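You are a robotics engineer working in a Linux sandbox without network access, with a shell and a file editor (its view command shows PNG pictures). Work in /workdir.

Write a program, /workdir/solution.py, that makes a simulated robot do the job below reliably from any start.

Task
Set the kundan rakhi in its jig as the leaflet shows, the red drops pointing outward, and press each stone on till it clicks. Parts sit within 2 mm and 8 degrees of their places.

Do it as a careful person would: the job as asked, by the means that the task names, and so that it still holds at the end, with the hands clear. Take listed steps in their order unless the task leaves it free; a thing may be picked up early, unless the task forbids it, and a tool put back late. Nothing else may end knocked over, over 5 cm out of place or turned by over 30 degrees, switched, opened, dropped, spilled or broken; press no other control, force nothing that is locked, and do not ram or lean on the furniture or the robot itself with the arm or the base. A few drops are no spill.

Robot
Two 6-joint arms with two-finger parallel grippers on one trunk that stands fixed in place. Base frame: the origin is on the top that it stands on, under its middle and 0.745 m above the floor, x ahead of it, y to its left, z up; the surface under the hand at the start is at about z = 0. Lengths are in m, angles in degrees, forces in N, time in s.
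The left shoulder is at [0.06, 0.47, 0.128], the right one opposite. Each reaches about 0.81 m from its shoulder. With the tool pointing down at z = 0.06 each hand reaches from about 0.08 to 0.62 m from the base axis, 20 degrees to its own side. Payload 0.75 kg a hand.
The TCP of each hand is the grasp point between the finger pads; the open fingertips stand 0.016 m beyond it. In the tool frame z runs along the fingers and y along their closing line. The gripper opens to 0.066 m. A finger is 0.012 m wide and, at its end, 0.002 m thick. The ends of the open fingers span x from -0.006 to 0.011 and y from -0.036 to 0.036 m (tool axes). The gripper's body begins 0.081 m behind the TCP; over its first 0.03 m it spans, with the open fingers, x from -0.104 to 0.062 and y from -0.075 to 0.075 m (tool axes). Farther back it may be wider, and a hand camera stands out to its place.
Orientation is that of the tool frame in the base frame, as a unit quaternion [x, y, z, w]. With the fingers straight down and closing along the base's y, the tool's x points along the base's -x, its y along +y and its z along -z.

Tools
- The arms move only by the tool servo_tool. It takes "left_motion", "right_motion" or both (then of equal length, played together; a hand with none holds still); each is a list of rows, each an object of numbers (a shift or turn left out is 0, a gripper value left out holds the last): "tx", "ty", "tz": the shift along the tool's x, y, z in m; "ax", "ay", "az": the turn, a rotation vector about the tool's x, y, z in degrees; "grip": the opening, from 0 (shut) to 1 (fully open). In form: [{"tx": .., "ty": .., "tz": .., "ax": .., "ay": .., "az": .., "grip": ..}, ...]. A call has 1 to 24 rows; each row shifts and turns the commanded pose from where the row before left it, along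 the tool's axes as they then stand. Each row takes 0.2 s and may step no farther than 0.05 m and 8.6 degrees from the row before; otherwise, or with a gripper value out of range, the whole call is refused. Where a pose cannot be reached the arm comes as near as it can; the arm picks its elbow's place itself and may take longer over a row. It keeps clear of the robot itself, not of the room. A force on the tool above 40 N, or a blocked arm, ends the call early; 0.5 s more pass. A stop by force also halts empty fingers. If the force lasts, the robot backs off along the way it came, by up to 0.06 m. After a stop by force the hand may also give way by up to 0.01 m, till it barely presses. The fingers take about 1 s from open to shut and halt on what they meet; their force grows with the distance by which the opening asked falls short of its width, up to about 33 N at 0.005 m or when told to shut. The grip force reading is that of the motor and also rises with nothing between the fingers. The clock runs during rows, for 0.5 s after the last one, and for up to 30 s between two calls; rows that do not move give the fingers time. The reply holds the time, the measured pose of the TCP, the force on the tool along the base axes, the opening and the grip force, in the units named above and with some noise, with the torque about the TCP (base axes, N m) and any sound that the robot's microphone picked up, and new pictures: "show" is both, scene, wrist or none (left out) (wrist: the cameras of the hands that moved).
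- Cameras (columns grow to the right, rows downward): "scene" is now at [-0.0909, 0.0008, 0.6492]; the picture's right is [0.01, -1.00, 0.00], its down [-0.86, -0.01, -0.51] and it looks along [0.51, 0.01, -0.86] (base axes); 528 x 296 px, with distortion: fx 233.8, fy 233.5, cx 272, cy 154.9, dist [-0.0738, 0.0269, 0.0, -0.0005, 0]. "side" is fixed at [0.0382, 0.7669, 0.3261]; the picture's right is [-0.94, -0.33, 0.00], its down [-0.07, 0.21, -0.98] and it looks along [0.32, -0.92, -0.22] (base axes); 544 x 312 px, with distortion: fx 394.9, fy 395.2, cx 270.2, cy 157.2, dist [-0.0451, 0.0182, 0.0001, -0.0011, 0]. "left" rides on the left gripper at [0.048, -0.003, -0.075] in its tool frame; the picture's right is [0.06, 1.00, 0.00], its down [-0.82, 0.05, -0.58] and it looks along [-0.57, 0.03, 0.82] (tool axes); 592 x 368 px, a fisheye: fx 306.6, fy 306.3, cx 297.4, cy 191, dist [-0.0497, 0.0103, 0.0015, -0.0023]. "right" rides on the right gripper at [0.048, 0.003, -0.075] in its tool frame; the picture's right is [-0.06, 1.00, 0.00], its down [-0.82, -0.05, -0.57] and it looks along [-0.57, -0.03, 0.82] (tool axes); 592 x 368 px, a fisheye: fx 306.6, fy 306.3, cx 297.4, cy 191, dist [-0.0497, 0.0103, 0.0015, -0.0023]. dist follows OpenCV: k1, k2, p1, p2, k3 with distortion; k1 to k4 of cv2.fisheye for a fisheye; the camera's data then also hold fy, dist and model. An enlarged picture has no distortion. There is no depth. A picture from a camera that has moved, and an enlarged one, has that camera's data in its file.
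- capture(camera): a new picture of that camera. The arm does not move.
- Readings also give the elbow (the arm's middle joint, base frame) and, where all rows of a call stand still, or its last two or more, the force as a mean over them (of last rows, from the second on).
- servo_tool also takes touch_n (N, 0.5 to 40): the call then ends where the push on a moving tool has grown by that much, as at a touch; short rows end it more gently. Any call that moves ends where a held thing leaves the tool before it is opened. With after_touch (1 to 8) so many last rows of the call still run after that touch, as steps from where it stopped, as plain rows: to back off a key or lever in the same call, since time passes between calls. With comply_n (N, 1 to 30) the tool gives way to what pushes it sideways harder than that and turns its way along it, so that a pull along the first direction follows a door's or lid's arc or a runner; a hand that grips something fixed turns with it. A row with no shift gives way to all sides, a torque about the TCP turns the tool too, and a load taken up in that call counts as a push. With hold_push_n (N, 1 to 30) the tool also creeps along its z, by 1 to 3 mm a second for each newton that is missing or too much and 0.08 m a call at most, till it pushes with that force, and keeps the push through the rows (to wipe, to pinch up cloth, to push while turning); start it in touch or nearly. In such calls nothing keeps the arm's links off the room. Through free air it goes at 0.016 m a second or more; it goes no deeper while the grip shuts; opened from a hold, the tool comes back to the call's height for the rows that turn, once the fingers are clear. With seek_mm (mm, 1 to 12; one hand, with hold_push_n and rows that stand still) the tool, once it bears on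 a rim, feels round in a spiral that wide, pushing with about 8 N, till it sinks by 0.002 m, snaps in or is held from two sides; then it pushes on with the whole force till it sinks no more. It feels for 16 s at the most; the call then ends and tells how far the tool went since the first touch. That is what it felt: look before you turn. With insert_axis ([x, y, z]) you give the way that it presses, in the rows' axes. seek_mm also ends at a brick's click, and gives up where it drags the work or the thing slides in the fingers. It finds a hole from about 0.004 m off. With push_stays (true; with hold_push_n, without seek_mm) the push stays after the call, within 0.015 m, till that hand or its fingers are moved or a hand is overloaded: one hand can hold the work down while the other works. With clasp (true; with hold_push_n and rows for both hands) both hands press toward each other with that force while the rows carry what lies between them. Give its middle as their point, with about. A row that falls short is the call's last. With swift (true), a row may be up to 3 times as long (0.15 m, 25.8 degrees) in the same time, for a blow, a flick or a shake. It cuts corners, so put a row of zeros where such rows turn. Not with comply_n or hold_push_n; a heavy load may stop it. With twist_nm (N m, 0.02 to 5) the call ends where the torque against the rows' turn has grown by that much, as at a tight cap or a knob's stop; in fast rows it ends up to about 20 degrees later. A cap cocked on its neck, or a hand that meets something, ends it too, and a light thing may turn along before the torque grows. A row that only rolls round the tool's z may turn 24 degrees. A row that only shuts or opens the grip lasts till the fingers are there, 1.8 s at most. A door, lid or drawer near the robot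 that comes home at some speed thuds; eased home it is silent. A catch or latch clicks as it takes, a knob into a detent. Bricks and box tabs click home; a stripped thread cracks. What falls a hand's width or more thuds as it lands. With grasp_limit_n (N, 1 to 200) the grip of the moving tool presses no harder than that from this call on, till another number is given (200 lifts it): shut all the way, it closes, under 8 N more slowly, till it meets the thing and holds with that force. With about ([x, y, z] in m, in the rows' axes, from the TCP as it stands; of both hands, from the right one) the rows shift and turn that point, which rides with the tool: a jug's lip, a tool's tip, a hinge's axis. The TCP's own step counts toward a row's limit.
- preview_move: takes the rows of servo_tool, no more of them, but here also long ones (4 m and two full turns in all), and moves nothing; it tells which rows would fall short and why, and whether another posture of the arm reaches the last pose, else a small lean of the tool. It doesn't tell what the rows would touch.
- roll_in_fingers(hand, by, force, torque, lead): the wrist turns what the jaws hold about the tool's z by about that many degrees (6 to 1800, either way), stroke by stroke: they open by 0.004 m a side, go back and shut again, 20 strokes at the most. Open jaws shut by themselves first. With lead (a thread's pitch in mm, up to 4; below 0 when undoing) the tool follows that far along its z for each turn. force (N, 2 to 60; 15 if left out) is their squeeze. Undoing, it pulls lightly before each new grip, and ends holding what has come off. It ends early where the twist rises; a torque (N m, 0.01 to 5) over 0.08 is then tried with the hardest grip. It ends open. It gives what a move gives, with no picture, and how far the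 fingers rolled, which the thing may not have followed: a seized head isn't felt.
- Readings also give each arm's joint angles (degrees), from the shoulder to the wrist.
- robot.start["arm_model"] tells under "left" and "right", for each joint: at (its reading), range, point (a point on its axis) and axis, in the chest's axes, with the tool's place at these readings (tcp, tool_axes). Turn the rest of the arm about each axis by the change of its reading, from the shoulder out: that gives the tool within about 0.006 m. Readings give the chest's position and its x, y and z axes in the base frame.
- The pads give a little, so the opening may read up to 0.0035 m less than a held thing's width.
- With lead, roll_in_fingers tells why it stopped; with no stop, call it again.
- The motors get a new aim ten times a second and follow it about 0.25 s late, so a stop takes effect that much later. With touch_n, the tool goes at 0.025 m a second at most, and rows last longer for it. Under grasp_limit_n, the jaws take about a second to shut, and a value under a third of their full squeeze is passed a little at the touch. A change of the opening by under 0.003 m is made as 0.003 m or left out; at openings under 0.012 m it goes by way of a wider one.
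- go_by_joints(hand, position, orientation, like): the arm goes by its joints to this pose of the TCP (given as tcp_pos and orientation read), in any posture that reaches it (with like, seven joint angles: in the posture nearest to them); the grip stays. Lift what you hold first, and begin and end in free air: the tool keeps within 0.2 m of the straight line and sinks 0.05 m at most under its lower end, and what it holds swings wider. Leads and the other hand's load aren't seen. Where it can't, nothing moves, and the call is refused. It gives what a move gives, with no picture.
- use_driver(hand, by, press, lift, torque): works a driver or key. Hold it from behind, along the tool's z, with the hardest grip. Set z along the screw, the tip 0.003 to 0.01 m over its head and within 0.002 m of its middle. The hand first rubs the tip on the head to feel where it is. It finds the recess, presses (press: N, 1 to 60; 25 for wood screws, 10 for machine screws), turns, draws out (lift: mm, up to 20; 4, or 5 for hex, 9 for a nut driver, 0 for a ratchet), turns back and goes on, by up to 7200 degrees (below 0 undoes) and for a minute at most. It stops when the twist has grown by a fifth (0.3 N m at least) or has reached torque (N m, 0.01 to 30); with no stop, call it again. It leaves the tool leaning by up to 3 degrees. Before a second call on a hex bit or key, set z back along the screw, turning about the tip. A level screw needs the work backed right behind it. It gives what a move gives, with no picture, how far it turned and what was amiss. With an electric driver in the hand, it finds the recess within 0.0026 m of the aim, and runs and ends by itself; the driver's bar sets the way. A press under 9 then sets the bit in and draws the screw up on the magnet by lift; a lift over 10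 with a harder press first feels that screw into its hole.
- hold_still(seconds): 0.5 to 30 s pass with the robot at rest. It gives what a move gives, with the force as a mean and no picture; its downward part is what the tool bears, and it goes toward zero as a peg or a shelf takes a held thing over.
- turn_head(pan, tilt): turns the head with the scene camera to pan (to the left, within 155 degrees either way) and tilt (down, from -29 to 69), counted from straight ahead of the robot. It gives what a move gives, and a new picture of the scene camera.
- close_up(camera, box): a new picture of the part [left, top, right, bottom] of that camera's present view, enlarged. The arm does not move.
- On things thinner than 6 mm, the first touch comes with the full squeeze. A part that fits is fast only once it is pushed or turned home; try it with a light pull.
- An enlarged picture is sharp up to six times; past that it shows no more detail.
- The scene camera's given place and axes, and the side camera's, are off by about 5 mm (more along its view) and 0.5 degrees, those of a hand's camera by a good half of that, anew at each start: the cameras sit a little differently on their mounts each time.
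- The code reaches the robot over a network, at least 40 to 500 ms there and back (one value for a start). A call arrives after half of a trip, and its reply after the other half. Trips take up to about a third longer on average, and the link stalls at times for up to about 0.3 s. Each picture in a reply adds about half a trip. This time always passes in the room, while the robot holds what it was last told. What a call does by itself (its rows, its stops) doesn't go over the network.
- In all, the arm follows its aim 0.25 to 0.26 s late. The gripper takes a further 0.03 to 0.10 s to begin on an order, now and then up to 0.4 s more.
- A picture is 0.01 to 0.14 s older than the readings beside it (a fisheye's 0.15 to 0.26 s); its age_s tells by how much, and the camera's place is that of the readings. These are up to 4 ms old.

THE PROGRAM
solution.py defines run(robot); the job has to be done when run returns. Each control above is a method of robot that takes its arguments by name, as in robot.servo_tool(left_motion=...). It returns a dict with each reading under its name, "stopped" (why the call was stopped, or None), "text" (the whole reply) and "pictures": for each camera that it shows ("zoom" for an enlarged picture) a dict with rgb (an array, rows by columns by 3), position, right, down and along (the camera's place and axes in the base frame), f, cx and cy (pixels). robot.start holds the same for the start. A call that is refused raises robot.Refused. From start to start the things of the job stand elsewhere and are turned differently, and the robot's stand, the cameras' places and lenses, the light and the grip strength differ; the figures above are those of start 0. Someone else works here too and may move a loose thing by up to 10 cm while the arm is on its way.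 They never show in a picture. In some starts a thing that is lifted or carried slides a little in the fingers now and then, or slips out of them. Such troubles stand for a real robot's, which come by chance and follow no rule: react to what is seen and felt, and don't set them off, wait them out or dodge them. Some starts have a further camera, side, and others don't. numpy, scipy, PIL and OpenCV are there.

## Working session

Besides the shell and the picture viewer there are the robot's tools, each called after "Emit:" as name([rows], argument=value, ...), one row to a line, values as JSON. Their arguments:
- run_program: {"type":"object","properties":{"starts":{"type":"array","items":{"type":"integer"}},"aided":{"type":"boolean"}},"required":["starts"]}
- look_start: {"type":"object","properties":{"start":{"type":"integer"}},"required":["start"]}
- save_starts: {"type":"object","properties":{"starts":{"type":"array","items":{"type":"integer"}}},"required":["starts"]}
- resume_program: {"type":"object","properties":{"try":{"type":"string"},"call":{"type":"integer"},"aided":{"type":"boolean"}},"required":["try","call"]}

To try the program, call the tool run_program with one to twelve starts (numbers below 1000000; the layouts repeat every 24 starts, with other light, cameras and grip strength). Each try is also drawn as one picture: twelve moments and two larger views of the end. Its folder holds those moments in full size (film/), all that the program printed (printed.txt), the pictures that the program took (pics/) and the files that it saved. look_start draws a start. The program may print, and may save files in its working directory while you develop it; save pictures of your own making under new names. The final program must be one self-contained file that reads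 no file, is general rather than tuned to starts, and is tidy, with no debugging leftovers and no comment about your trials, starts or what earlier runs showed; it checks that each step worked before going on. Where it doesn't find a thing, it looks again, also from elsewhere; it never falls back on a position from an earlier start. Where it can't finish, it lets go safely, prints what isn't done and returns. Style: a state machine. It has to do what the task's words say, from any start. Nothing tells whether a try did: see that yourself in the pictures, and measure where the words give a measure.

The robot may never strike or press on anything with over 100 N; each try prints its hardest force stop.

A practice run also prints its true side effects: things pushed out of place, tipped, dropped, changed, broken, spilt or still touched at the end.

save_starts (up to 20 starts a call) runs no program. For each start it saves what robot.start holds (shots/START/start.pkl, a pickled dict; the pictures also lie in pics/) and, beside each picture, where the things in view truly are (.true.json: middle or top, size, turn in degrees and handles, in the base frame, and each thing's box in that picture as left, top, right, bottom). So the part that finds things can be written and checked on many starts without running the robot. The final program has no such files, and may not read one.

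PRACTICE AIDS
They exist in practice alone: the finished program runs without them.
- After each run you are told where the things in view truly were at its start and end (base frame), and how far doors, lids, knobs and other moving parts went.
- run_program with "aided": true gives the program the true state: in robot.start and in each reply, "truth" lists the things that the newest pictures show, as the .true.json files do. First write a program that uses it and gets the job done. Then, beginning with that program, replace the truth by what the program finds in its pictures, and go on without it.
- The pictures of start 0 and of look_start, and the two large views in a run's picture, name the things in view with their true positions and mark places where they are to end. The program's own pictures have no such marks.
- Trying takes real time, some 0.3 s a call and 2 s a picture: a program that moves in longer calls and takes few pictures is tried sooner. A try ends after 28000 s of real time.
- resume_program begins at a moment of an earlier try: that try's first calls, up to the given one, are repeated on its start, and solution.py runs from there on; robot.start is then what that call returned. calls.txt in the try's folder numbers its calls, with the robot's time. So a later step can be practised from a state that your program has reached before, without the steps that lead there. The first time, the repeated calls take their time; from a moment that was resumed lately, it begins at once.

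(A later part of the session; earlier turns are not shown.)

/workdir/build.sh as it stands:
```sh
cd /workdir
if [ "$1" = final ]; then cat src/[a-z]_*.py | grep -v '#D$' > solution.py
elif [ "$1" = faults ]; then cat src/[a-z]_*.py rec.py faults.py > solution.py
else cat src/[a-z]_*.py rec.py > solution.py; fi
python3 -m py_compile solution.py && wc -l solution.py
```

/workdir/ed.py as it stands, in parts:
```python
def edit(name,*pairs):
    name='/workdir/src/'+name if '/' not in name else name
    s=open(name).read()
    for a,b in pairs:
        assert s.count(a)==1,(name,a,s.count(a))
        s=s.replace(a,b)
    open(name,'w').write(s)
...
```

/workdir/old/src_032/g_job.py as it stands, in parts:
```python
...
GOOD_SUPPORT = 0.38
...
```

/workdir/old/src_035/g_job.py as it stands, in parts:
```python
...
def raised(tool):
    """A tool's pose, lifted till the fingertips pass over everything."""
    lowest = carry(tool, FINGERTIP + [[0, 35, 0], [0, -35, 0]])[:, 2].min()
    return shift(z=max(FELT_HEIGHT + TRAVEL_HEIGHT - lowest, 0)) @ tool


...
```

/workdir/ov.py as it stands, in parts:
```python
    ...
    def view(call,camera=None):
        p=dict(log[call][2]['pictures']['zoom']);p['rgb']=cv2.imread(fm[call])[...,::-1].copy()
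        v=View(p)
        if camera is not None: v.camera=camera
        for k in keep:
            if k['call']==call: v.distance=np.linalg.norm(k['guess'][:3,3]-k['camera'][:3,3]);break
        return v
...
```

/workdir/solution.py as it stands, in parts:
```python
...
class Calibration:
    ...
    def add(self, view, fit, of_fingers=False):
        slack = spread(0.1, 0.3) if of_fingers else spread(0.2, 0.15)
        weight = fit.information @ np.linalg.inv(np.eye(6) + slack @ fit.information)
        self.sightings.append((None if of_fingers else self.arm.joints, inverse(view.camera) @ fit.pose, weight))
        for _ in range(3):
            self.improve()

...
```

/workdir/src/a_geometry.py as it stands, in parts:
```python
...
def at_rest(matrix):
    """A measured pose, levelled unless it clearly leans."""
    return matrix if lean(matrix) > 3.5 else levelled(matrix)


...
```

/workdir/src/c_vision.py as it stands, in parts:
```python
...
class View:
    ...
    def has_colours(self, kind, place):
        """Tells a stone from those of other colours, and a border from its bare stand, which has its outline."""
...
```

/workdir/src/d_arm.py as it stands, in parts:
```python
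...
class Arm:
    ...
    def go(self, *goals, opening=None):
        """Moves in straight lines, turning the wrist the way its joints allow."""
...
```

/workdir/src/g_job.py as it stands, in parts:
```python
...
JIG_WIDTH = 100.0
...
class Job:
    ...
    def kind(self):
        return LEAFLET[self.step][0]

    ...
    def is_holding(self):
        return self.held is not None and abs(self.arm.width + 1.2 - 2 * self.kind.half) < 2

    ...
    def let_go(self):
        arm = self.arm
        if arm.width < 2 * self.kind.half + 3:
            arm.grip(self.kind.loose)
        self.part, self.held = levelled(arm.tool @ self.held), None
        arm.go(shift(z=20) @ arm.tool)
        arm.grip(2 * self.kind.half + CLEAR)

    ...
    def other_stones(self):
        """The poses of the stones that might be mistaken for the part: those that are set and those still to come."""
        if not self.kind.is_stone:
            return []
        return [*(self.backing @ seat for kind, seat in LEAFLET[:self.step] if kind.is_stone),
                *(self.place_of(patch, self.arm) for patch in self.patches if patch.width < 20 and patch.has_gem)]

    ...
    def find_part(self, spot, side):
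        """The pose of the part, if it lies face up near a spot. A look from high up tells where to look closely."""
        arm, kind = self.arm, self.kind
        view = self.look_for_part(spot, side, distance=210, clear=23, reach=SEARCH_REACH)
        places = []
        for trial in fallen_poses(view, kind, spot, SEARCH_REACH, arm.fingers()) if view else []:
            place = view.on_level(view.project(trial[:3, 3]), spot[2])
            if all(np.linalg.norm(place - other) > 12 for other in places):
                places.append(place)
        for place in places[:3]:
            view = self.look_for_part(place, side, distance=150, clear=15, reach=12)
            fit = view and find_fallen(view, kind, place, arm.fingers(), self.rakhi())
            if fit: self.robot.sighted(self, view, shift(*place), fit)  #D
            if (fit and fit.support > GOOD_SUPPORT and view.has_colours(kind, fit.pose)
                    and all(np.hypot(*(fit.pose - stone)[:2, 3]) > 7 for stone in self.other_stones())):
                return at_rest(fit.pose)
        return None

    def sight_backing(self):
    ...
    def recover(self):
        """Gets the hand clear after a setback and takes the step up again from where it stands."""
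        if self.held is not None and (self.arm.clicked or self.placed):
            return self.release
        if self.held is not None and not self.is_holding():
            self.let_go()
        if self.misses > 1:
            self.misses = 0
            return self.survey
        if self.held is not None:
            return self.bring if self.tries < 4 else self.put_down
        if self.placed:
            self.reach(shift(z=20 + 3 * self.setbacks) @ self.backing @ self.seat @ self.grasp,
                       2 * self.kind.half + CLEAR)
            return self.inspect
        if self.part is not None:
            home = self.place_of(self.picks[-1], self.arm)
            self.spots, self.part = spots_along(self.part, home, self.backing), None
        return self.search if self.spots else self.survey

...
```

```bash
cd /workdir && cat ed.py && cat > p2.py <<'E'
from ed import *
edit('g_job.py',
('''            if (fit and fit.support > GOOD_SUPPORT and view.has_colours(kind, fit.pose)
                    and all(np.hypot(*(fit.pose - stone)[:2, 3]) > 7 for stone in self.other_stones())):
                return at_rest(fit.pose)
        return None
''','''            if fit and fit.support > GOOD_SUPPORT and view.has_colours(kind, fit.pose) and self.is_loose(fit.pose):
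                return at_rest(fit.pose)
        return None

    def is_loose(self, found):
        """Whether what was found is none of the other stones. The jig may have been shifted, so it is seen anew."""
        if self.kind.is_stone and np.hypot(*(found - self.backing)[:2, 3]) < 0.7 * JIG_WIDTH:
            self.sight_backing()
        return all(np.hypot(*(found - stone)[:2, 3]) > 7 for stone in self.other_stones())
'''),
('''        if self.held is not None and not self.is_holding():
            self.let_go()
        if self.misses > 1:
''','''        if self.held is not None and not self.is_holding():
            self.let_go()
        if self.held is None and self.arm:
            self.arm.go(raised(self.arm.tool))
        if self.misses > 1:
'''))
E
python3 p2.py; cat src/a_geometry.py src/b_shapes.py
```

```text
def edit(name,*pairs):
    name='/workdir/src/'+name if '/' not in name else name
    s=open(name).read()
    for a,b in pairs:
        assert s.count(a)==1,(name,a,s.count(a))
        s=s.replace(a,b)
    open(name,'w').write(s)
def between(name,a,b,new):
    name='/workdir/src/'+name if '/' not in name else name
    s=open(name).read();assert s.count(a)==1,(a,s.count(a));i=s.index(a);j=s.index(b,i)
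    open(name,'w').write(s[:i]+new+s[j:])
"""Sets the kundan rakhi in its jig, part by part in the leaflet's order.

Lengths are in millimetres; poses are 4 x 4 matrices. Every position comes from
fitting a model of the thing to an enlarged picture of a hand camera.
"""
from dataclasses import dataclass, replace
from functools import cached_property
from itertools import product

import cv2
import numpy as np
from scipy.spatial import KDTree
from scipy.spatial.transform import Rotation

DEGREE = np.pi / 180


# ------------------------------------------------------------------ geometry

def pose(rotation=np.eye(3), at=(0, 0, 0)):
    matrix = np.eye(4)
    matrix[:3, :3] = rotation
    matrix[:3, 3] = at
    return matrix


def shift(x=0.0, y=0.0, z=0.0):
    return pose(at=(x, y, z))


def motion(vector):
    """The pose for three shifts and a rotation vector."""
    return pose(cv2.Rodrigues(np.array(vector[3:], float))[0], vector[:3])


def vector_of(matrix):
    return np.r_[matrix[:3, 3], Rotation.from_matrix(matrix[:3, :3]).as_rotvec()]


def turn(x=0.0, y=0.0, z=0.0):
    """The pose for a rotation vector in degrees."""
    return motion([0, 0, 0, x * DEGREE, y * DEGREE, z * DEGREE])


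def inverse(matrix):
    return pose(matrix[:3, :3].T, -matrix[:3, :3].T @ matrix[:3, 3])


def carry(matrix, points):
    return np.asarray(points, float) @ matrix[:3, :3].T + matrix[:3, 3]


def adjoint(matrix):
    """Carries a small motion from a frame into the frame in which its pose is given."""
    rotation = matrix[:3, :3]
    lever = np.cross(matrix[:3, 3], rotation.T).T
    return np.block([[rotation, lever], [np.zeros((3, 3)), rotation]])


def heading(matrix):
    return np.arctan2(matrix[1, 0] - matrix[0, 1], matrix[0, 0] + matrix[1, 1]) / DEGREE


def lean(matrix):
    return np.arccos(np.clip(matrix[2, 2], -1, 1)) / DEGREE


def levelled(matrix):
    return shift(*matrix[:3, 3]) @ turn(z=heading(matrix))


def at_rest(matrix):
    """A measured pose, levelled unless it clearly leans."""
    return matrix if lean(matrix) > 3.5 else levelled(matrix)


def spread(shifts, turns):
    """A covariance from three shifts (mm) and three turns (degrees)."""
    return np.diag(np.r_[np.ones(3) * shifts, np.ones(3) * turns * DEGREE] ** 2)


def wrapped(angle, period=360.0):
    return (angle + period / 2) % period - period / 2


DOWN = turn(y=180)


# -------------------------------------------------------------------- shapes

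# What a surface looks like in any light: log(green / blue), log(red / green), log(brightness).
TONES = {
    "mat": (0, 0, 0), "table": (0, 0, 1), "finger": (0, 0, 0), "wood": (0.4, 0.3, 0.8),
    "gold": (0.85, 0.3, 0.5), "bead": (0.85, 0.3, 0.5), "felt": (-0.7, 1.5, 0.5), "red": (-0.2, 1.3, 0.3),
    "white": (0, 0, 1), "green": (0.7, -0.9, 0.3), "unknown": (np.nan,) * 3,
}


@dataclass
class Solid:
    """A convex piece; the outline of a traced one is looked for in pictures."""
    corners: np.ndarray
    surface: str
    top: float      # its height, any lean aside: what is higher hides what is lower
    traced: bool = True


def moved(solids, matrix):
    return [Solid(carry(matrix, s.corners), s.surface, s.top + matrix[2, 3], s.traced) for s in solids]


def untraced(solids):
    return [Solid(s.corners, s.surface, s.top, False) for s in solids]


def circle(radius, count=32):
    angles = np.arange(count) * 2 * np.pi / count
    return radius * np.c_[np.cos(angles), np.sin(angles)]


def square(half):
    return half * np.array([[1.0, 1], [-1, 1], [-1, -1], [1, -1]])


def pear(radius, tip):
    start = np.arccos(radius / tip)
    angles = np.linspace(start, 2 * np.pi - start, 24)
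    return np.vstack([radius * np.c_[np.cos(angles), np.sin(angles)], [tip, 0]])


def loft(surface, *layers, at=(0, 0), traced=True):
    """The solid spanned by outlines at given heights."""
    corners = np.vstack([np.c_[outline + at, np.full(len(outline), height)] for outline, height in layers])
    return Solid(corners, surface, corners[:, 2].max(), traced)


def row_of_gems(half, count):
    side = np.c_[np.full(count - 1, half), np.linspace(-half, half, count)[:-1], np.zeros(count - 1)]
    return np.vstack([carry(turn(z=90 * k), side)[:, :2] for k in range(4)])


def frame_shape(outer, inner, height):
    bar = np.array([[outer, outer], [outer, -outer], [inner, inner], [inner, -inner]])
    return [solid for k in range(4)
            for solid in moved([loft("gold", (bar, 0), (bar, height))], turn(z=90 * k))]


def gem_border(outer, inner, height, row, count, radius, girdle, top, surface):
    gem = circle(radius, 8)
    return frame_shape(outer, inner, height) + [
        loft(surface, (gem, height), (gem, girdle), (0.55 * gem, top), at=at) for at in row_of_gems(row, count)]


def chain_border():
    ball = [(circle(0.85 * np.cos(rise), 10), 3.94 + 0.85 * np.sin(rise)) for rise in (-0.3, 0.2, 0.7, 1.2)]
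    rows = np.vstack([row_of_gems(16.45, 17), row_of_gems(14.55, 16)])
    return frame_shape(17.28, 13.57, 3.69) + [loft("bead", *ball, at=at) for at in rows]


def stone_shape(cup, gem, surface):
    return [loft("gold", (cup, 0), (cup, 5.6)), loft(surface, (gem, 5.93), (gem, 6.25), (0.52 * gem, STONE_TOP))]


def finger_shape(width):
    """Both fingers in the tool frame."""
    tip = product((8.74, -1.17), (0, 1.13), [15.9])
    root = product((20.0, -19.8), (5.2, 26.0), [-40])
    corners = np.array([*tip, *root]) + [0, width / 2, 0]
    return [Solid(corners * [1, side, 1], "finger", 40) for side in (1, -1)]


FINGERTIP = np.array([3.8, 0, 15.9])
FELT_HEIGHT = 27.0
STEP = 3.2
STEP_HALVES = (16.5, 12.2, 7.9)
STUD_HEIGHT = 3.3
POST_TOP = 13.3
STUD_RADII = {"drop": 28.25, "green": 37.25}
DISC_RADIUS = 42.85
STONE_TOP = 8.2


def backing_shape():
    """The backing in its jig; z is 0 on the felt, x runs through a green stone's stud."""
    def stud(at, foot):
        return loft("gold", (circle(1.9, 16), foot), (circle(1.9, 16), foot + STUD_HEIGHT - 0.7),
                    (circle(1.3, 16), foot + STUD_HEIGHT), at=at)

    diamond = turn(z=45)
    disc = circle(DISC_RADIUS, 96)
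    solids = [loft("wood", (circle(50, 48), -3), traced=False), loft("felt", (disc, 0), (disc, -2.6))]
    for k in range(4):
        lug = square(1) * [2.5, 10.5] + [45.3, 0]
        tie = square(1) * [6, 3] + [48, 0]
        solids += moved([loft("unknown", (lug, -3), (lug, 1), traced=False)], turn(z=45 + 90 * k))
        solids += moved([loft("unknown", (tie, -3), (tie, 0.5), traced=False)], turn(z=90 * k))
        solids += moved([stud((STUD_RADII["green"], 0), 0)], turn(z=90 * k))
        solids += moved([stud((STUD_RADII["drop"], 0), 0)], turn(z=45 + 90 * k))
    for level, half in enumerate(STEP_HALVES, 1):
        solids += moved([loft("felt", (square(half), level * STEP), traced=False)], diamond)
    post = loft("gold", (square(2.6), 3 * STEP), (square(2.6), POST_TOP - 0.6), (square(2), POST_TOP))
    return solids + moved([post], diamond) + [stud((0, 0), POST_TOP)]


BACKING = backing_shape()


@dataclass(eq=False)
class Kind:
    """A kind of part. Its frame lies in its underside, on the axis of its hole."""
    name: str
    shape: list
    surface: str
    half: float
    period: float
    hover: float
    tips: tuple

    @property
    def is_stone(self):
        return self.name.endswith("stone")

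    @property
    def radius(self):
        """That of a view that holds it."""
        return 1.5 * self.half + 3

    @property
    def loose(self):
        """The opening that lets it go without brushing its neighbours."""
        return 2 * self.half + (6 if self.is_stone else 3.6)

    @property
    def headings(self):
        """Turns that lie close enough together for a search."""
        return range(0, self.period, 15 if self.is_stone else 6)


CRYSTAL = Kind("crystal border", gem_border(22.13, 17.88, 2.96, 20.02, 11, 1.7, 3.66, 5.27, "white"),
               "white", half=22.1, period=90, hover=5.5, tips=(11, 0, 1.0))
CHAIN = Kind("ball chain border", chain_border(), "gold", half=17.3, period=90, hover=5.5, tips=(0, 0, 1.1))
RUBY = Kind("ruby border", gem_border(12.98, 9.18, 3.14, 11.13, 7, 1.83, 3.46, 4.96, "red"),
            "red", half=13.0, period=90, hover=5.5, tips=(0, 0, 1.0))
TILE = Kind("centre tile", gem_border(8.65, 2.88, 4.04, 7.21, 8, 0.71, 4.37, 4.87, "red"),
            "gold", half=8.6, period=90, hover=8.5, tips=(0, 0, 1.2))
WHITE = Kind("white stone", stone_shape(circle(5.22), circle(4.33, 8), "white"),
             "white", half=5.2, period=45, hover=5.5, tips=(0, 0, 3.0))
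DROP = Kind("red drop stone", stone_shape(pear(5.2, 10.42), pear(4.27, 8.41), "red"),
            "red", half=5.2, period=360, hover=6.5, tips=(2, 0, 3.0))
GREEN = Kind("green stone", stone_shape(circle(5.22), circle(4.33, 8), "green"),
             "green", half=5.2, period=45, hover=6.5, tips=(0, 0, 3.0))

# The leaflet: each part with its place on the backing.
LEAFLET = [
    *((kind, shift(z=level * STEP) @ turn(z=45)) for level, kind in enumerate((CRYSTAL, CHAIN, RUBY, TILE))),
    (WHITE, shift(z=POST_TOP)),
    *((DROP, turn(z=angle) @ shift(STUD_RADII["drop"])) for angle in (45, -45, 135, -135)),
    *((GREEN, turn(z=angle) @ shift(STUD_RADII["green"])) for angle in (0, 90, -90, 180)),
]
KINDS = dict(crystal=CRYSTAL, chain=CHAIN, ruby=RUBY, tile=TILE, white=WHITE, drop=DROP, green=GREEN)  #D
```

```bash
cd /workdir && sh build.sh final && awk 'length>120{print FILENAME": "FNR": "length}' solution.py; python3 - <<'E'
import ast,re,collections
s=open('/workdir/solution.py').read()
t=ast.parse(s)
names=set()
for n in ast.walk(t):
    if isinstance(n,(ast.FunctionDef,ast.ClassDef)): names.add(n.name)
    if isinstance(n,ast.Name) and isinstance(n.ctx,ast.Store): names.add(n.id)
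    if isinstance(n,ast.Attribute) and isinstance(n.ctx,ast.Store): names.add(n.attr)
    if isinstance(n,ast.arg): names.add(n.arg)
    if isinstance(n,ast.alias): names.add(n.asname or n.name)
c=collections.Counter(re.findall(r'\w+',s))
print([n for n in names if c[n]<2])
E
python3 -m pyflakes solution.py 2>&1 | head; cp -r src old/src_039
```

```text
1589 solution.py
[]
python3.13: No module named pyflakes
```

Emit:
run_program(starts=[500,513,526,539,552,565,578,591,604,617,630,643])

```text
start 500: the program ran to its end; ended at 661 s after 511 calls; force stops 0; side effects: none; picture: runs/039_start500/film.png
truly, at the start (base frame, m): crystal border middle [0.385, -0.005, 0.023], turned -90.0 degrees; ball chain border middle [0.303, 0.07, 0.023], turned -90.0 degrees; ruby border middle [0.385, 0.07, 0.023], turned -90.0 degrees; centre tile middle [0.315, -0.003, 0.022], turned -90.0 degrees; drop stone middle [0.408, -0.245, 0.024], turned 0.0 degrees; drop stone middle [0.408, -0.325, 0.024], turned 0.0 degrees; drop stone middle [0.364, -0.285, 0.024], turned 0.0 degrees; drop stone middle [0.32, -0.365, 0.024], turned 0.0 degrees; round stone middle [0.405, -0.285, 0.024], turned -90.0 degrees; round stone middle [0.361, -0.365, 0.024], turned -90.0 degrees; round stone middle [0.317, -0.245, 0.024], turned -90.0 degrees; round stone middle [0.317, -0.325, 0.024], turned -90.0 degrees; round stone middle [0.361, -0.325, 0.024], turned -90.0 degrees; orange t-shirt middle [0.321, 0.305, 0.032], its own corners (two of the hem, then the upper outer ends) [[0.242, 0.3, 0.001], [0.314, 0.308, 0.001], [0.37, 0.206, 0.001], [0.266, 0.381, 0.001]], the middle of its top edge [0.405, 0.282, 0.005], 20% lying open; rakhi tie middle [0.258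, -0.237, 0.014]
truly, at the end (base frame, m): crystal border middle [0.297, -0.135, 0.03], turned -138.0 degrees; ball chain border middle [0.297, -0.135, 0.033], turned -138.0 degrees; ruby border middle [0.297, -0.135, 0.036], turned -138.0 degrees; centre tile middle [0.297, -0.135, 0.038], turned -138.0 degrees; drop stone middle [0.274, -0.156, 0.031], turned -138.0 degrees; drop stone middle [0.277, -0.112, 0.031], turned 132.0 degrees; drop stone middle [0.318, -0.158, 0.031], turned -48.0 degrees; drop stone middle [0.32, -0.114, 0.031], turned 44.0 degrees; round stone middle [0.26, -0.133, 0.031], turned -93.0 degrees; round stone middle [0.299, -0.098, 0.031], turned -3.0 degrees; round stone middle [0.334, -0.137, 0.031], turned -137.0 degrees; round stone middle [0.295, -0.172, 0.031], turned -48.0 degrees; round stone middle [0.297, -0.135, 0.044], turned -93.0 degrees; orange t-shirt middle [0.321, 0.305, 0.032], its own corners (two of the hem, then the upper outer ends) [[0.242, 0.3, 0.001], [0.314, 0.308, 0.001], [0.37, 0.206, 0.001], [0.266, 0.381, 0.001]], the middle of its top edge [0.405, 0.282, 0.005], 20% lying open; rakhi tie middle [0.257, -0.238, 0.014]; rakhi backing middle [0.297, -0.135, 0.034], turned -93.0 degrees

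start 513: the program ran to its end; ended at 865 s after 574 calls; force stops 0; side effects: none; picture: runs/039_start513/film.png
truly, at the start (base frame, m): crystal border middle [0.385, 0.145, 0.023], turned -90.0 degrees; ball chain border middle [0.303, 0.22, 0.023], turned -90.0 degrees; ruby border middle [0.385, 0.22, 0.023], turned -90.0 degrees; centre tile middle [0.315, 0.147, 0.022], turned -90.0 degrees; drop stone middle [0.408, -0.095, 0.024], turned 0.0 degrees; drop stone middle [0.408, -0.175, 0.024], turned 0.0 degrees; drop stone middle [0.364, -0.135, 0.024], turned 0.0 degrees; drop stone middle [0.32, -0.215, 0.024], turned 0.0 degrees; round stone middle [0.405, -0.135, 0.024], turned -90.0 degrees; round stone middle [0.361, -0.215, 0.024], turned -90.0 degrees; round stone middle [0.317, -0.095, 0.024], turned -90.0 degrees; round stone middle [0.317, -0.175, 0.024], turned -90.0 degrees; round stone middle [0.361, -0.175, 0.024], turned -90.0 degrees; rakhi backing middle [0.298, 0.015, 0.034], turned -90.0 degrees; rakhi tie middle [0.255, 0.119, 0.014]; rakhi board middle [0.323, 0.015, 0.014], turned -90.0 degrees
truly, at the end (base frame, m): crystal border middle [0.297, 0.016, 0.03], turned -47.0 degrees; ball chain border middle [0.297, 0.015, 0.033], turned -47.0 degrees; ruby border middle [0.297, 0.015, 0.036], turned -47.0 degrees; centre tile middle [0.297, 0.015, 0.038], turned -47.0 degrees; drop stone middle [0.275, -0.006, 0.031], turned -137.0 degrees; drop stone middle [0.32, 0.036, 0.031], turned 44.0 degrees; drop stone middle [0.276, 0.038, 0.031], turned 132.0 degrees; drop stone middle [0.318, -0.008, 0.031], turned -47.0 degrees; round stone middle [0.26, 0.016, 0.031], turned -136.0 degrees; round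 stone middle [0.335, 0.014, 0.031], turned -136.0 degrees; round stone middle [0.296, -0.022, 0.031], turned -47.0 degrees; round stone middle [0.299, 0.052, 0.031], turned -46.0 degrees; round stone middle [0.297, 0.015, 0.044], turned -93.0 degrees; orange t-shirt middle [0.321, 0.455, 0.032], its own corners (two of the hem, then the upper outer ends) [[0.242, 0.45, 0.001], [0.314, 0.458, 0.001], [0.37, 0.356, 0.001], [0.266, 0.531, 0.001]], the middle of its top edge [0.405, 0.432, 0.005], 20% lying open; rakhi tie middle [0.256, 0.119, 0.014]
Step 3: the ruby border does not sit in its place

start 526: the program ran to its end; ended at 789 s after 478 calls; force stops 0; side effects: none; picture: runs/039_start526/film.png
truly, at the start (base frame, m): crystal border middle [0.335, -0.005, 0.023], turned -90.0 degrees; ball chain border middle [0.253, 0.07, 0.023], turned -90.0 degrees; ruby border middle [0.335, 0.07, 0.023], turned -90.0 degrees; centre tile middle [0.265, -0.003, 0.022], turned -90.0 degrees; drop stone middle [0.358, -0.245, 0.024], turned 0.0 degrees; drop stone middle [0.358, -0.325, 0.024], turned 0.0 degrees; drop stone middle [0.314, -0.285, 0.024], turned 0.0 degrees; drop stone middle [0.27, -0.365, 0.024], turned 0.0 degrees; round stone middle [0.355, -0.285, 0.024], turned -90.0 degrees; round stone middle [0.311, -0.365, 0.024], turned -90.0 degrees; round stone middle [0.267, -0.245, 0.024], turned -90.0 degrees; round stone middle [0.267, -0.325, 0.024], turned -90.0 degrees; round stone middle [0.311, -0.325, 0.024], turned -90.0 degrees; orange t-shirt middle [0.271, 0.304, 0.032], its own corners (two of the hem, then the upper outer ends) [[0.192, 0.3, 0.001], [0.264, 0.308, 0.001], [0.32, 0.206, 0.001], [0.216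, 0.381, 0.001]], the middle of its top edge [0.355, 0.282, 0.005], 20% lying open; rakhi tie middle [0.208, -0.237, 0.014]; rakhi backing middle [0.248, -0.135, 0.034], turned -90.0 degrees
truly, at the end (base frame, m): crystal border middle [0.248, -0.135, 0.03], turned -134.0 degrees; ball chain border middle [0.248, -0.135, 0.033], turned -134.0 degrees; ruby border middle [0.248, -0.135, 0.036], turned -134.0 degrees; centre tile middle [0.248, -0.135, 0.038], turned -134.0 degrees; drop stone middle [0.226, -0.157, 0.031], turned -136.0 degrees; drop stone middle [0.269, -0.113, 0.031], turned 47.0 degrees; drop stone middle [0.226, -0.114, 0.031], turned 136.0 degrees; drop stone middle [0.27, -0.157, 0.031], turned -45.0 degrees; round stone middle [0.211, -0.136, 0.031], turned -91.0 degrees; round stone middle [0.248, -0.172, 0.031], turned -43.0 degrees; round stone middle [0.285, -0.135, 0.031], turned -133.0 degrees; round stone middle [0.247, -0.098, 0.031], turned -42.0 degrees; round stone middle [0.248, -0.135, 0.044], turned -90.0 degrees; orange t-shirt middle [0.271, 0.304, 0.032], its own corners (two of the hem, then the upper outer ends) [[0.192, 0.3, 0.001], [0.264, 0.308, 0.001], [0.32, 0.206, 0.001], [0.216, 0.381, 0.001]], the middle of its top edge [0.355, 0.282, 0.005], 20% lying open; rakhi tie middle [0.207, -0.237, 0.014]; rakhi backing middle [0.248, -0.135, 0.034], turned -89.0 degrees

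start 539: the program ran to its end; ended at 798 s after 519 calls; force stops 1, the hardest at 40 N; side effects: none; picture: runs/039_start539/film.png
truly, at the start (base frame, m): crystal border middle [0.435, 0.095, 0.023], turned -90.0 degrees; ball chain border middle [0.353, 0.17, 0.023], turned -90.0 degrees; ruby border middle [0.435, 0.17, 0.023], turned -90.0 degrees; centre tile middle [0.365, 0.097, 0.022], turned -90.0 degrees; drop stone middle [0.458, -0.145, 0.024], turned 0.0 degrees; drop stone middle [0.458, -0.225, 0.024], turned 0.0 degrees; drop stone middle [0.414, -0.185, 0.024], turned 0.0 degrees; drop stone middle [0.37, -0.265, 0.024], turned 0.0 degrees; round stone middle [0.455, -0.185, 0.024], turned -90.0 degrees; round stone middle [0.411, -0.265, 0.024], turned -90.0 degrees; round stone middle [0.367, -0.145, 0.024], turned -90.0 degrees; round stone middle [0.367, -0.225, 0.024], turned -90.0 degrees; round stone middle [0.411, -0.225, 0.024], turned -90.0 degrees; rakhi tie middle [0.305, 0.069, 0.014]; rakhi backing middle [0.348, -0.035, 0.034], turned -90.0 degrees; rakhi board middle [0.373, -0.035, 0.014], turned -90.0 degrees
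truly, at the end (base frame, m): crystal border middle [0.348, -0.036, 0.03], turned -41.0 degrees; ball chain border middle [0.348, -0.036, 0.033], turned -41.0 degrees; ruby border middle [0.348, -0.036, 0.036], turned -131.0 degrees; centre tile middle [0.348, -0.036, 0.038], turned -41.0 degrees; drop stone middle [0.328, -0.06, 0.031], turned -130.0 degrees; drop stone middle [0.368, -0.013, 0.031], turned 50.0 degrees; drop stone middle [0.325, -0.016, 0.031], turned 138.0 degrees; drop stone middle [0.371, -0.056, 0.031], turned -42.0 degrees; round stone middle [0.311, -0.039, 0.031], turned -85.0 degrees; round stone middle [0.351, -0.073, 0.031], turned -40.0 degrees; round stone middle [0.385, -0.033, 0.031], turned -129.0 degrees; round stone middle [0.345, 0.001, 0.031], turned -41.0 degrees; round stone middle [0.348, -0.036, 0.044], turned -84.0 degrees; orange t-shirt middle [0.371, 0.404, 0.032], its own corners (two of the hem, then the upper outer ends) [[0.292, 0.4, 0.001], [0.364, 0.408, 0.001], [0.42, 0.306, 0.001], [0.316, 0.481, 0.001]], the middle of its top edge [0.455, 0.382, 0.005], 20% lying open; rakhi tie middle [0.309, -0.137, 0.014]
Step 5: stopped in row 2 (right hand): the force on the tool passed its limit at 40 N (the readings are from after the stop); the commanded pose is now the measured one

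start 552: the program ran to its end; ended at 873 s after 560 calls; force stops 0; side effects: none; picture: runs/039_start552/film.png
truly, at the start (base frame, m): crystal border middle [0.385, 0.195, 0.023], turned -90.0 degrees; ball chain border middle [0.303, 0.27, 0.023], turned -90.0 degrees; ruby border middle [0.385, 0.27, 0.023], turned -90.0 degrees; centre tile middle [0.315, 0.197, 0.022], turned -90.0 degrees; drop stone middle [0.408, -0.045, 0.024], turned 0.0 degrees; drop stone middle [0.408, -0.125, 0.024], turned 0.0 degrees; drop stone middle [0.364, -0.085, 0.024], turned 0.0 degrees; drop stone middle [0.32, -0.165, 0.024], turned 0.0 degrees; round stone middle [0.405, -0.085, 0.024], turned -90.0 degrees; round stone middle [0.361, -0.165, 0.024], turned -90.0 degrees; round stone middle [0.317, -0.045, 0.024], turned -90.0 degrees; round stone middle [0.317, -0.125, 0.024], turned -90.0 degrees; round stone middle [0.361, -0.125, 0.024], turned -90.0 degrees; rakhi tie middle [0.258, -0.038, 0.014]; rakhi tie middle [0.255, 0.169, 0.014]; rakhi backing middle [0.298, 0.065, 0.034], turned -90.0 degrees
truly, at the end (base frame, m): crystal border middle [0.297, 0.065, 0.03], turned -136.0 degrees; ball chain border middle [0.297, 0.065, 0.033], turned -135.0 degrees; ruby border middle [0.297, 0.065, 0.036], turned -136.0 degrees; centre tile middle [0.297, 0.065, 0.038], turned -136.0 degrees; drop stone middle [0.275, 0.043, 0.031], turned -136.0 degrees; drop stone middle [0.319, 0.087, 0.031], turned 46.0 degrees; drop stone middle [0.276, 0.087, 0.031], turned 136.0 degrees; drop stone middle [0.319, 0.043, 0.031], turned -45.0 degrees; round stone middle [0.26, 0.065, 0.031], turned 0.0 degrees; round stone middle [0.298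, 0.102, 0.031], turned -43.0 degrees; round stone middle [0.334, 0.065, 0.031], turned -46.0 degrees; round stone middle [0.297, 0.028, 0.031], turned -47.0 degrees; round stone middle [0.297, 0.065, 0.044], turned -90.0 degrees; orange t-shirt middle [0.321, 0.504, 0.032], its own corners (two of the hem, then the upper outer ends) [[0.242, 0.5, 0.001], [0.314, 0.508, 0.001], [0.37, 0.406, 0.001], [0.266, 0.581, 0.001]], the middle of its top edge [0.405, 0.482, 0.005], 20% lying open; rakhi tie middle [0.255, 0.168, 0.014]

start 565: the program ran to its end; ended at 634 s after 479 calls; force stops 0; side effects: none; picture: runs/039_start565/film.png
truly, at the start (base frame, m): crystal border middle [0.435, -0.005, 0.023], turned -90.0 degrees; ball chain border middle [0.353, 0.07, 0.023], turned -90.0 degrees; ruby border middle [0.435, 0.07, 0.023], turned -90.0 degrees; centre tile middle [0.365, -0.003, 0.022], turned -90.0 degrees; drop stone middle [0.458, -0.245, 0.024], turned 0.0 degrees; drop stone middle [0.458, -0.325, 0.024], turned 0.0 degrees; drop stone middle [0.414, -0.285, 0.024], turned 0.0 degrees; drop stone middle [0.37, -0.365, 0.024], turned 0.0 degrees; round stone middle [0.455, -0.285, 0.024], turned -90.0 degrees; round stone middle [0.411, -0.365, 0.024], turned -90.0 degrees; round stone middle [0.367, -0.245, 0.024], turned -90.0 degrees; round stone middle [0.367, -0.325, 0.024], turned -90.0 degrees; round stone middle [0.411, -0.325, 0.024], turned -90.0 degrees; orange t-shirt middle [0.371, 0.304, 0.032], its own corners (two of the hem, then the upper outer ends) [[0.292, 0.3, 0.001], [0.364, 0.308, 0.001], [0.42, 0.206, 0.001], [0.316, 0.381, 0.001]], the middle of its top edge [0.455, 0.282, 0.005], 20% lying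 open; rakhi tie middle [0.308, -0.238, 0.014]; rakhi backing middle [0.348, -0.135, 0.034], turned -90.0 degrees
truly, at the end (base frame, m): crystal border middle [0.348, -0.136, 0.03], turned -140.0 degrees; ball chain border middle [0.348, -0.136, 0.033], turned -140.0 degrees; ruby border middle [0.348, -0.136, 0.036], turned 40.0 degrees; centre tile middle [0.348, -0.136, 0.038], turned -139.0 degrees; drop stone middle [0.325, -0.156, 0.031], turned -138.0 degrees; drop stone middle [0.329, -0.112, 0.031], turned 132.0 degrees; drop stone middle [0.368, -0.16, 0.031], turned -50.0 degrees; drop stone middle [0.372, -0.116, 0.031], turned 42.0 degrees; round stone middle [0.311, -0.132, 0.031], turned -95.0 degrees; round stone middle [0.345, -0.173, 0.031], turned -4.0 degrees; round stone middle [0.385, -0.139, 0.031], turned -139.0 degrees; round stone middle [0.352, -0.099, 0.031], turned -48.0 degrees; round stone middle [0.348, -0.136, 0.044], turned -95.0 degrees; orange t-shirt middle [0.371, 0.304, 0.032], its own corners (two of the hem, then the upper outer ends) [[0.292, 0.3, 0.001], [0.364, 0.308, 0.001], [0.42, 0.206, 0.001], [0.316, 0.381, 0.001]], the middle of its top edge [0.455, 0.282, 0.005], 20% lying open; rakhi tie middle [0.306, -0.238, 0.014]; rakhi backing middle [0.348, -0.136, 0.034], turned -95.0 degrees

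start 578: the program ran to its end; ended at 837 s after 554 calls; force stops 0; side effects: none; picture: runs/039_start578/film.png
truly, at the start (base frame, m): crystal border middle [0.385, 0.195, 0.023], turned -90.0 degrees; ball chain border middle [0.303, 0.27, 0.023], turned -90.0 degrees; ruby border middle [0.385, 0.27, 0.023], turned -90.0 degrees; centre tile middle [0.315, 0.197, 0.022], turned -90.0 degrees; drop stone middle [0.408, -0.045, 0.024], turned 0.0 degrees; drop stone middle [0.408, -0.125, 0.024], turned 0.0 degrees; drop stone middle [0.364, -0.085, 0.024], turned 0.0 degrees; drop stone middle [0.32, -0.165, 0.024], turned 0.0 degrees; round stone middle [0.405, -0.085, 0.024], turned -90.0 degrees; round stone middle [0.361, -0.165, 0.024], turned -90.0 degrees; round stone middle [0.317, -0.045, 0.024], turned -90.0 degrees; round stone middle [0.317, -0.125, 0.024], turned -90.0 degrees; round stone middle [0.361, -0.125, 0.024], turned -90.0 degrees; rakhi backing middle [0.298, 0.065, 0.034], turned -90.0 degrees; rakhi board middle [0.323, 0.065, 0.014], turned -90.0 degrees; rakhi tie middle [0.255, 0.169, 0.014]
truly, at the end (base frame, m): crystal border middle [0.297, 0.065, 0.03], turned -134.0 degrees; ball chain border middle [0.297, 0.065, 0.033], turned -134.0 degrees; ruby border middle [0.298, 0.065, 0.036], turned -134.0 degrees; centre tile middle [0.298, 0.066, 0.038], turned -134.0 degrees; drop stone middle [0.276, 0.043, 0.031], turned -135.0 degrees; drop stone middle [0.319, 0.087, 0.031], turned 47.0 degrees; drop stone middle [0.276, 0.087, 0.031], turned 135.0 degrees; drop stone middle [0.32, 0.044, 0.031], turned -44.0 degrees; round stone middle [0.261, 0.065, 0.031], turned 0.0 degrees; round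 stone middle [0.297, 0.102, 0.031], turned -42.0 degrees; round stone middle [0.335, 0.066, 0.031], turned -44.0 degrees; round stone middle [0.298, 0.028, 0.031], turned -45.0 degrees; round stone middle [0.298, 0.065, 0.044], turned -91.0 degrees; orange t-shirt middle [0.321, 0.505, 0.032], its own corners (two of the hem, then the upper outer ends) [[0.242, 0.5, 0.001], [0.314, 0.508, 0.001], [0.37, 0.406, 0.001], [0.266, 0.581, 0.001]], the middle of its top edge [0.405, 0.482, 0.005], 20% lying open; rakhi tie middle [0.255, 0.169, 0.014]

start 591: the program ran to its end; ended at 635 s after 490 calls; force stops 0; side effects: none; picture: runs/039_start591/film.png
truly, at the start (base frame, m): crystal border middle [0.385, 0.045, 0.023], turned -90.0 degrees; ball chain border middle [0.303, 0.12, 0.023], turned -90.0 degrees; ruby border middle [0.385, 0.12, 0.023], turned -90.0 degrees; centre tile middle [0.315, 0.047, 0.022], turned -90.0 degrees; drop stone middle [0.408, -0.195, 0.024], turned 0.0 degrees; drop stone middle [0.408, -0.275, 0.024], turned 0.0 degrees; drop stone middle [0.364, -0.235, 0.024], turned 0.0 degrees; drop stone middle [0.32, -0.315, 0.024], turned 0.0 degrees; round stone middle [0.405, -0.235, 0.024], turned -90.0 degrees; round stone middle [0.361, -0.315, 0.024], turned -90.0 degrees; round stone middle [0.317, -0.195, 0.024], turned -90.0 degrees; round stone middle [0.317, -0.275, 0.024], turned -90.0 degrees; round stone middle [0.361, -0.275, 0.024], turned -90.0 degrees; orange t-shirt middle [0.321, 0.355, 0.032], its own corners (two of the hem, then the upper outer ends) [[0.242, 0.35, 0.001], [0.314, 0.358, 0.001], [0.37, 0.256, 0.001], [0.266, 0.431, 0.001]], the middle of its top edge [0.405, 0.332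, 0.005], 20% lying open; rakhi tie middle [0.258, -0.187, 0.014]; rakhi backing middle [0.298, -0.085, 0.034], turned -90.0 degrees
truly, at the end (base frame, m): crystal border middle [0.297, -0.085, 0.03], turned -44.0 degrees; ball chain border middle [0.297, -0.085, 0.033], turned -44.0 degrees; ruby border middle [0.297, -0.085, 0.036], turned -44.0 degrees; centre tile middle [0.297, -0.085, 0.038], turned -134.0 degrees; drop stone middle [0.276, -0.107, 0.031], turned -134.0 degrees; drop stone middle [0.319, -0.063, 0.031], turned 48.0 degrees; drop stone middle [0.275, -0.064, 0.031], turned 136.0 degrees; drop stone middle [0.319, -0.106, 0.031], turned -44.0 degrees; round stone middle [0.26, -0.086, 0.031], turned -90.0 degrees; round stone middle [0.298, -0.122, 0.031], turned -45.0 degrees; round stone middle [0.297, -0.048, 0.031], turned -44.0 degrees; round stone middle [0.334, -0.084, 0.031], turned -134.0 degrees; round stone middle [0.297, -0.085, 0.044], turned -89.0 degrees; orange t-shirt middle [0.321, 0.355, 0.032], its own corners (two of the hem, then the upper outer ends) [[0.242, 0.35, 0.001], [0.314, 0.358, 0.001], [0.37, 0.256, 0.001], [0.266, 0.431, 0.001]], the middle of its top edge [0.405, 0.332, 0.005], 20% lying open; rakhi tie middle [0.257, -0.187, 0.014]

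start 604: the program ran to its end; ended at 548 s after 447 calls; force stops 0; side effects: none; picture: runs/039_start604/film.png
truly, at the start (base frame, m): crystal border middle [0.335, -0.005, 0.023], turned -90.0 degrees; ball chain border middle [0.253, 0.07, 0.023], turned -90.0 degrees; ruby border middle [0.335, 0.07, 0.023], turned -90.0 degrees; centre tile middle [0.265, -0.003, 0.022], turned -90.0 degrees; drop stone middle [0.358, -0.245, 0.024], turned 0.0 degrees; drop stone middle [0.358, -0.325, 0.024], turned 0.0 degrees; drop stone middle [0.314, -0.285, 0.024], turned 0.0 degrees; drop stone middle [0.27, -0.365, 0.024], turned 0.0 degrees; round stone middle [0.355, -0.285, 0.024], turned -90.0 degrees; round stone middle [0.311, -0.365, 0.024], turned -90.0 degrees; round stone middle [0.267, -0.245, 0.024], turned -90.0 degrees; round stone middle [0.267, -0.325, 0.024], turned -90.0 degrees; round stone middle [0.311, -0.325, 0.024], turned -90.0 degrees; orange t-shirt middle [0.271, 0.304, 0.032], its own corners (two of the hem, then the upper outer ends) [[0.192, 0.3, 0.001], [0.264, 0.308, 0.001], [0.32, 0.206, 0.001], [0.216, 0.381, 0.001]], the middle of its top edge [0.355, 0.282, 0.005], 20% lying open; rakhi tie middle [0.208, -0.237, 0.014]; rakhi backing middle [0.248, -0.135, 0.034], turned -90.0 degrees
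truly, at the end (base frame, m): crystal border middle [0.248, -0.136, 0.03], turned -140.0 degrees; ball chain border middle [0.248, -0.136, 0.033], turned -140.0 degrees; ruby border middle [0.248, -0.136, 0.036], turned -140.0 degrees; centre tile middle [0.248, -0.136, 0.038], turned -140.0 degrees; drop stone middle [0.224, -0.156, 0.031], turned -142.0 degrees; drop stone middle [0.229, -0.112, 0.031], turned 130.0 degrees; drop stone middle [0.268, -0.16, 0.031], turned -50.0 degrees; drop stone middle [0.272, -0.116, 0.031], turned 41.0 degrees; round stone middle [0.211, -0.132, 0.031], turned -96.0 degrees; round stone middle [0.245, -0.173, 0.031], turned -50.0 degrees; round stone middle [0.285, -0.14, 0.031], turned -138.0 degrees; round stone middle [0.252, -0.099, 0.031], turned -50.0 degrees; round stone middle [0.248, -0.136, 0.044], turned -95.0 degrees; orange t-shirt middle [0.271, 0.304, 0.032], its own corners (two of the hem, then the upper outer ends) [[0.192, 0.3, 0.001], [0.264, 0.308, 0.001], [0.32, 0.206, 0.001], [0.216, 0.381, 0.001]], the middle of its top edge [0.355, 0.282, 0.005], 20% lying open; rakhi tie middle [0.206, -0.238, 0.014]; rakhi backing middle [0.248, -0.136, 0.034], turned -96.0 degrees

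start 617: the program ran to its end; ended at 673 s after 474 calls; force stops 0; side effects: none; picture: runs/039_start617/film.png
truly, at the start (base frame, m): crystal border middle [0.335, -0.005, 0.023], turned -90.0 degrees; ball chain border middle [0.253, 0.07, 0.023], turned -90.0 degrees; ruby border middle [0.335, 0.07, 0.023], turned -90.0 degrees; centre tile middle [0.265, -0.003, 0.022], turned -90.0 degrees; drop stone middle [0.358, -0.245, 0.024], turned 0.0 degrees; drop stone middle [0.358, -0.325, 0.024], turned 0.0 degrees; drop stone middle [0.314, -0.285, 0.024], turned 0.0 degrees; drop stone middle [0.27, -0.365, 0.024], turned 0.0 degrees; round stone middle [0.355, -0.285, 0.024], turned -90.0 degrees; round stone middle [0.311, -0.365, 0.024], turned -90.0 degrees; round stone middle [0.267, -0.245, 0.024], turned -90.0 degrees; round stone middle [0.267, -0.325, 0.024], turned -90.0 degrees; round stone middle [0.311, -0.325, 0.024], turned -90.0 degrees; orange t-shirt middle [0.271, 0.304, 0.032], its own corners (two of the hem, then the upper outer ends) [[0.192, 0.3, 0.001], [0.264, 0.308, 0.001], [0.32, 0.206, 0.001], [0.216, 0.381, 0.001]], the middle of its top edge [0.355, 0.282, 0.005], 20% lying open; rakhi leaflet middle [0.528, -0.198, 0.133], turned -93.0 degrees; rakhi tie middle [0.208, -0.237, 0.014]
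truly, at the end (base frame, m): crystal border middle [0.248, -0.134, 0.03], turned -139.0 degrees; ball chain border middle [0.248, -0.134, 0.033], turned -139.0 degrees; ruby border middle [0.248, -0.134, 0.036], turned -139.0 degrees; centre tile middle [0.248, -0.134, 0.038], turned -139.0 degrees; drop stone middle [0.224, -0.154, 0.031], turned -140.0 degrees; drop stone middle [0.271, -0.114, 0.031], turned 40.0 degrees; drop stone middle [0.228, -0.111, 0.031], turned 132.0 degrees; drop stone middle [0.268, -0.158, 0.031], turned -49.0 degrees; round stone middle [0.211, -0.131, 0.031], turned -94.0 degrees; round stone middle [0.245, -0.171, 0.031], turned -50.0 degrees; round stone middle [0.285, -0.137, 0.031], turned -138.0 degrees; round stone middle [0.251, -0.097, 0.031], turned -47.0 degrees; round stone middle [0.248, -0.134, 0.044], turned -94.0 degrees; orange t-shirt middle [0.271, 0.304, 0.032], its own corners (two of the hem, then the upper outer ends) [[0.192, 0.3, 0.001], [0.264, 0.308, 0.001], [0.32, 0.206, 0.001], [0.216, 0.381, 0.001]], the middle of its top edge [0.355, 0.282, 0.005], 20% lying open; rakhi tie middle [0.206, -0.237, 0.014]; rakhi leaflet middle [0.528, -0.198, 0.133], turned -93.0 degrees
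Step 3: the ruby border has slid in the fingers

start 630: the program ran to its end; ended at 769 s after 573 calls; force stops 0; side effects: none; picture: runs/039_start630/film.png
truly, at the start (base frame, m): crystal border middle [0.385, 0.095, 0.023], turned -90.0 degrees; ball chain border middle [0.303, 0.17, 0.023], turned -90.0 degrees; ruby border middle [0.385, 0.17, 0.023], turned -90.0 degrees; centre tile middle [0.315, 0.097, 0.022], turned -90.0 degrees; drop stone middle [0.408, -0.145, 0.024], turned 0.0 degrees; drop stone middle [0.408, -0.225, 0.024], turned 0.0 degrees; drop stone middle [0.364, -0.185, 0.024], turned 0.0 degrees; drop stone middle [0.32, -0.265, 0.024], turned 0.0 degrees; round stone middle [0.405, -0.185, 0.024], turned -90.0 degrees; round stone middle [0.361, -0.265, 0.024], turned -90.0 degrees; round stone middle [0.317, -0.145, 0.024], turned -90.0 degrees; round stone middle [0.317, -0.225, 0.024], turned -90.0 degrees; round stone middle [0.361, -0.225, 0.024], turned -90.0 degrees; rakhi tie middle [0.255, 0.069, 0.014]; rakhi backing middle [0.298, -0.035, 0.034], turned -90.0 degrees; rakhi board middle [0.323, -0.035, 0.014], turned -90.0 degrees
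truly, at the end (base frame, m): crystal border middle [0.298, -0.036, 0.03], turned -49.0 degrees; ball chain border middle [0.298, -0.036, 0.033], turned -49.0 degrees; ruby border middle [0.298, -0.036, 0.036], turned -139.0 degrees; centre tile middle [0.298, -0.036, 0.038], turned -49.0 degrees; drop stone middle [0.275, -0.056, 0.031], turned -140.0 degrees; drop stone middle [0.278, -0.013, 0.031], turned 131.0 degrees; drop stone middle [0.318, -0.059, 0.031], turned -48.0 degrees; drop stone middle [0.321, -0.016, 0.031], turned 45.0 degrees; round stone middle [0.261, -0.034, 0.031], turned -140.0 degrees; round stone middle [0.301, 0.001, 0.031], turned -49.0 degrees; round stone middle [0.296, -0.073, 0.031], turned -49.0 degrees; round stone middle [0.335, -0.039, 0.031], turned -135.0 degrees; round stone middle [0.298, -0.036, 0.044], turned -49.0 degrees; orange t-shirt middle [0.321, 0.404, 0.032], its own corners (two of the hem, then the upper outer ends) [[0.242, 0.4, 0.001], [0.314, 0.408, 0.001], [0.37, 0.306, 0.001], [0.266, 0.481, 0.001]], the middle of its top edge [0.405, 0.382, 0.005], 20% lying open; rakhi tie middle [0.256, -0.138, 0.014]
Step 9: the red drop stone has slid in the fingers

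start 643: the program ran to its end; ended at 697 s after 531 calls; force stops 0; side effects: none; picture: runs/039_start643/film.png
truly, at the start (base frame, m): crystal border middle [0.385, 0.045, 0.023], turned -90.0 degrees; ball chain border middle [0.303, 0.12, 0.023], turned -90.0 degrees; ruby border middle [0.385, 0.12, 0.023], turned -90.0 degrees; centre tile middle [0.315, 0.047, 0.022], turned -90.0 degrees; drop stone middle [0.408, -0.195, 0.024], turned 0.0 degrees; drop stone middle [0.408, -0.275, 0.024], turned 0.0 degrees; drop stone middle [0.364, -0.235, 0.024], turned 0.0 degrees; drop stone middle [0.32, -0.315, 0.024], turned 0.0 degrees; round stone middle [0.405, -0.235, 0.024], turned -90.0 degrees; round stone middle [0.361, -0.315, 0.024], turned -90.0 degrees; round stone middle [0.317, -0.195, 0.024], turned -90.0 degrees; round stone middle [0.317, -0.275, 0.024], turned -90.0 degrees; round stone middle [0.361, -0.275, 0.024], turned -90.0 degrees; orange t-shirt middle [0.321, 0.355, 0.032], its own corners (two of the hem, then the upper outer ends) [[0.242, 0.35, 0.001], [0.314, 0.358, 0.001], [0.37, 0.256, 0.001], [0.266, 0.431, 0.001]], the middle of its top edge [0.405, 0.332, 0.005], 20% lying open; rakhi tie middle [0.258, -0.187, 0.014]; rakhi backing middle [0.298, -0.085, 0.034], turned -90.0 degrees
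truly, at the end (base frame, m): crystal border middle [0.298, -0.084, 0.03], turned -41.0 degrees; ball chain border middle [0.298, -0.084, 0.033], turned -42.0 degrees; ruby border middle [0.298, -0.084, 0.036], turned -42.0 degrees; centre tile middle [0.298, -0.084, 0.038], turned -42.0 degrees; drop stone middle [0.278, -0.107, 0.031], turned -133.0 degrees; drop stone middle [0.275, -0.064, 0.031], turned 138.0 degrees; drop stone middle [0.321, -0.105, 0.031], turned -42.0 degrees; drop stone middle [0.319, -0.061, 0.031], turned 49.0 degrees; round stone middle [0.261, -0.086, 0.031], turned -90.0 degrees; round stone middle [0.3, -0.121, 0.031], turned -42.0 degrees; round stone middle [0.335, -0.082, 0.031], turned -130.0 degrees; round stone middle [0.296, -0.047, 0.031], turned -41.0 degrees; round stone middle [0.298, -0.084, 0.044], turned -87.0 degrees; orange t-shirt middle [0.321, 0.355, 0.032], its own corners (two of the hem, then the upper outer ends) [[0.242, 0.35, 0.001], [0.314, 0.358, 0.001], [0.37, 0.256, 0.001], [0.266, 0.431, 0.001]], the middle of its top edge [0.405, 0.332, 0.005], 20% lying open; rakhi tie middle [0.258, -0.187, 0.014]
```

```bash
cd /workdir && ls runs/039_start539 && grep -n "stopped\|limit" runs/039_start539/calls.txt | cut -c1-300; head -c 1200 runs/039_start539/calls.txt
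```

```text
calls.txt
film
film.png
pics
printed.txt
solution.py
1 4.0 s servo_tool
2 7.7 s servo_tool
3 9.2 s turn_head
4 9.7 s close_up
5 10.3 s close_up
6 10.9 s close_up
7 11.4 s close_up
8 12.0 s close_up
9 19.3 s servo_tool
10 19.7 s close_up
11 27.2 s servo_tool
12 28.9 s servo_tool
13 29.4 s close_up
14 33.0 s servo_tool
15 33.4 s close_up
16 38.7 s servo_tool
17 39.1 s close_up
18 44.3 s servo_tool
19 44.7 s close_up
20 48.8 s servo_tool
21 49.2 s close_up
22 54.7 s servo_tool
23 55.1 s close_up
24 58.9 s servo_tool
25 59.2 s close_up
26 63.5 s servo_tool
27 63.9 s close_up
28 67.6 s servo_tool
29 68.0 s close_up
30 74.1 s servo_tool
31 75.7 s servo_tool
32 77.8 s servo_tool
33 78.2 s close_up
34 80.6 s servo_tool
35 81.0 s close_up
36 84.8 s servo_tool
37 85.2 s close_up
38 87.5 s servo_tool
39 88.0 s close_up
40 90.4 s servo_tool
41 91.5 s servo_tool
42 92.5 s servo_tool
43 93.6 s servo_tool
44 93.9 s close_up
45 96.2 s servo_tool
46 97.7 s servo_tool
47 101.8 s servo_tool
48 102.1 s close_up
49 102.8 s close_up
50 105.2 s servo_tool
51 106.2 s servo_tool
52 107.3 s servo_tool
53 108.6 s servo_tool
54 110.7 s servo_tool
55 111.7 s servo_tool
56 112.9 s servo_tool
57 115.0 s servo_tool
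58 116.0 s servo_tool
59 117.0 s servo_tool
60 118
```

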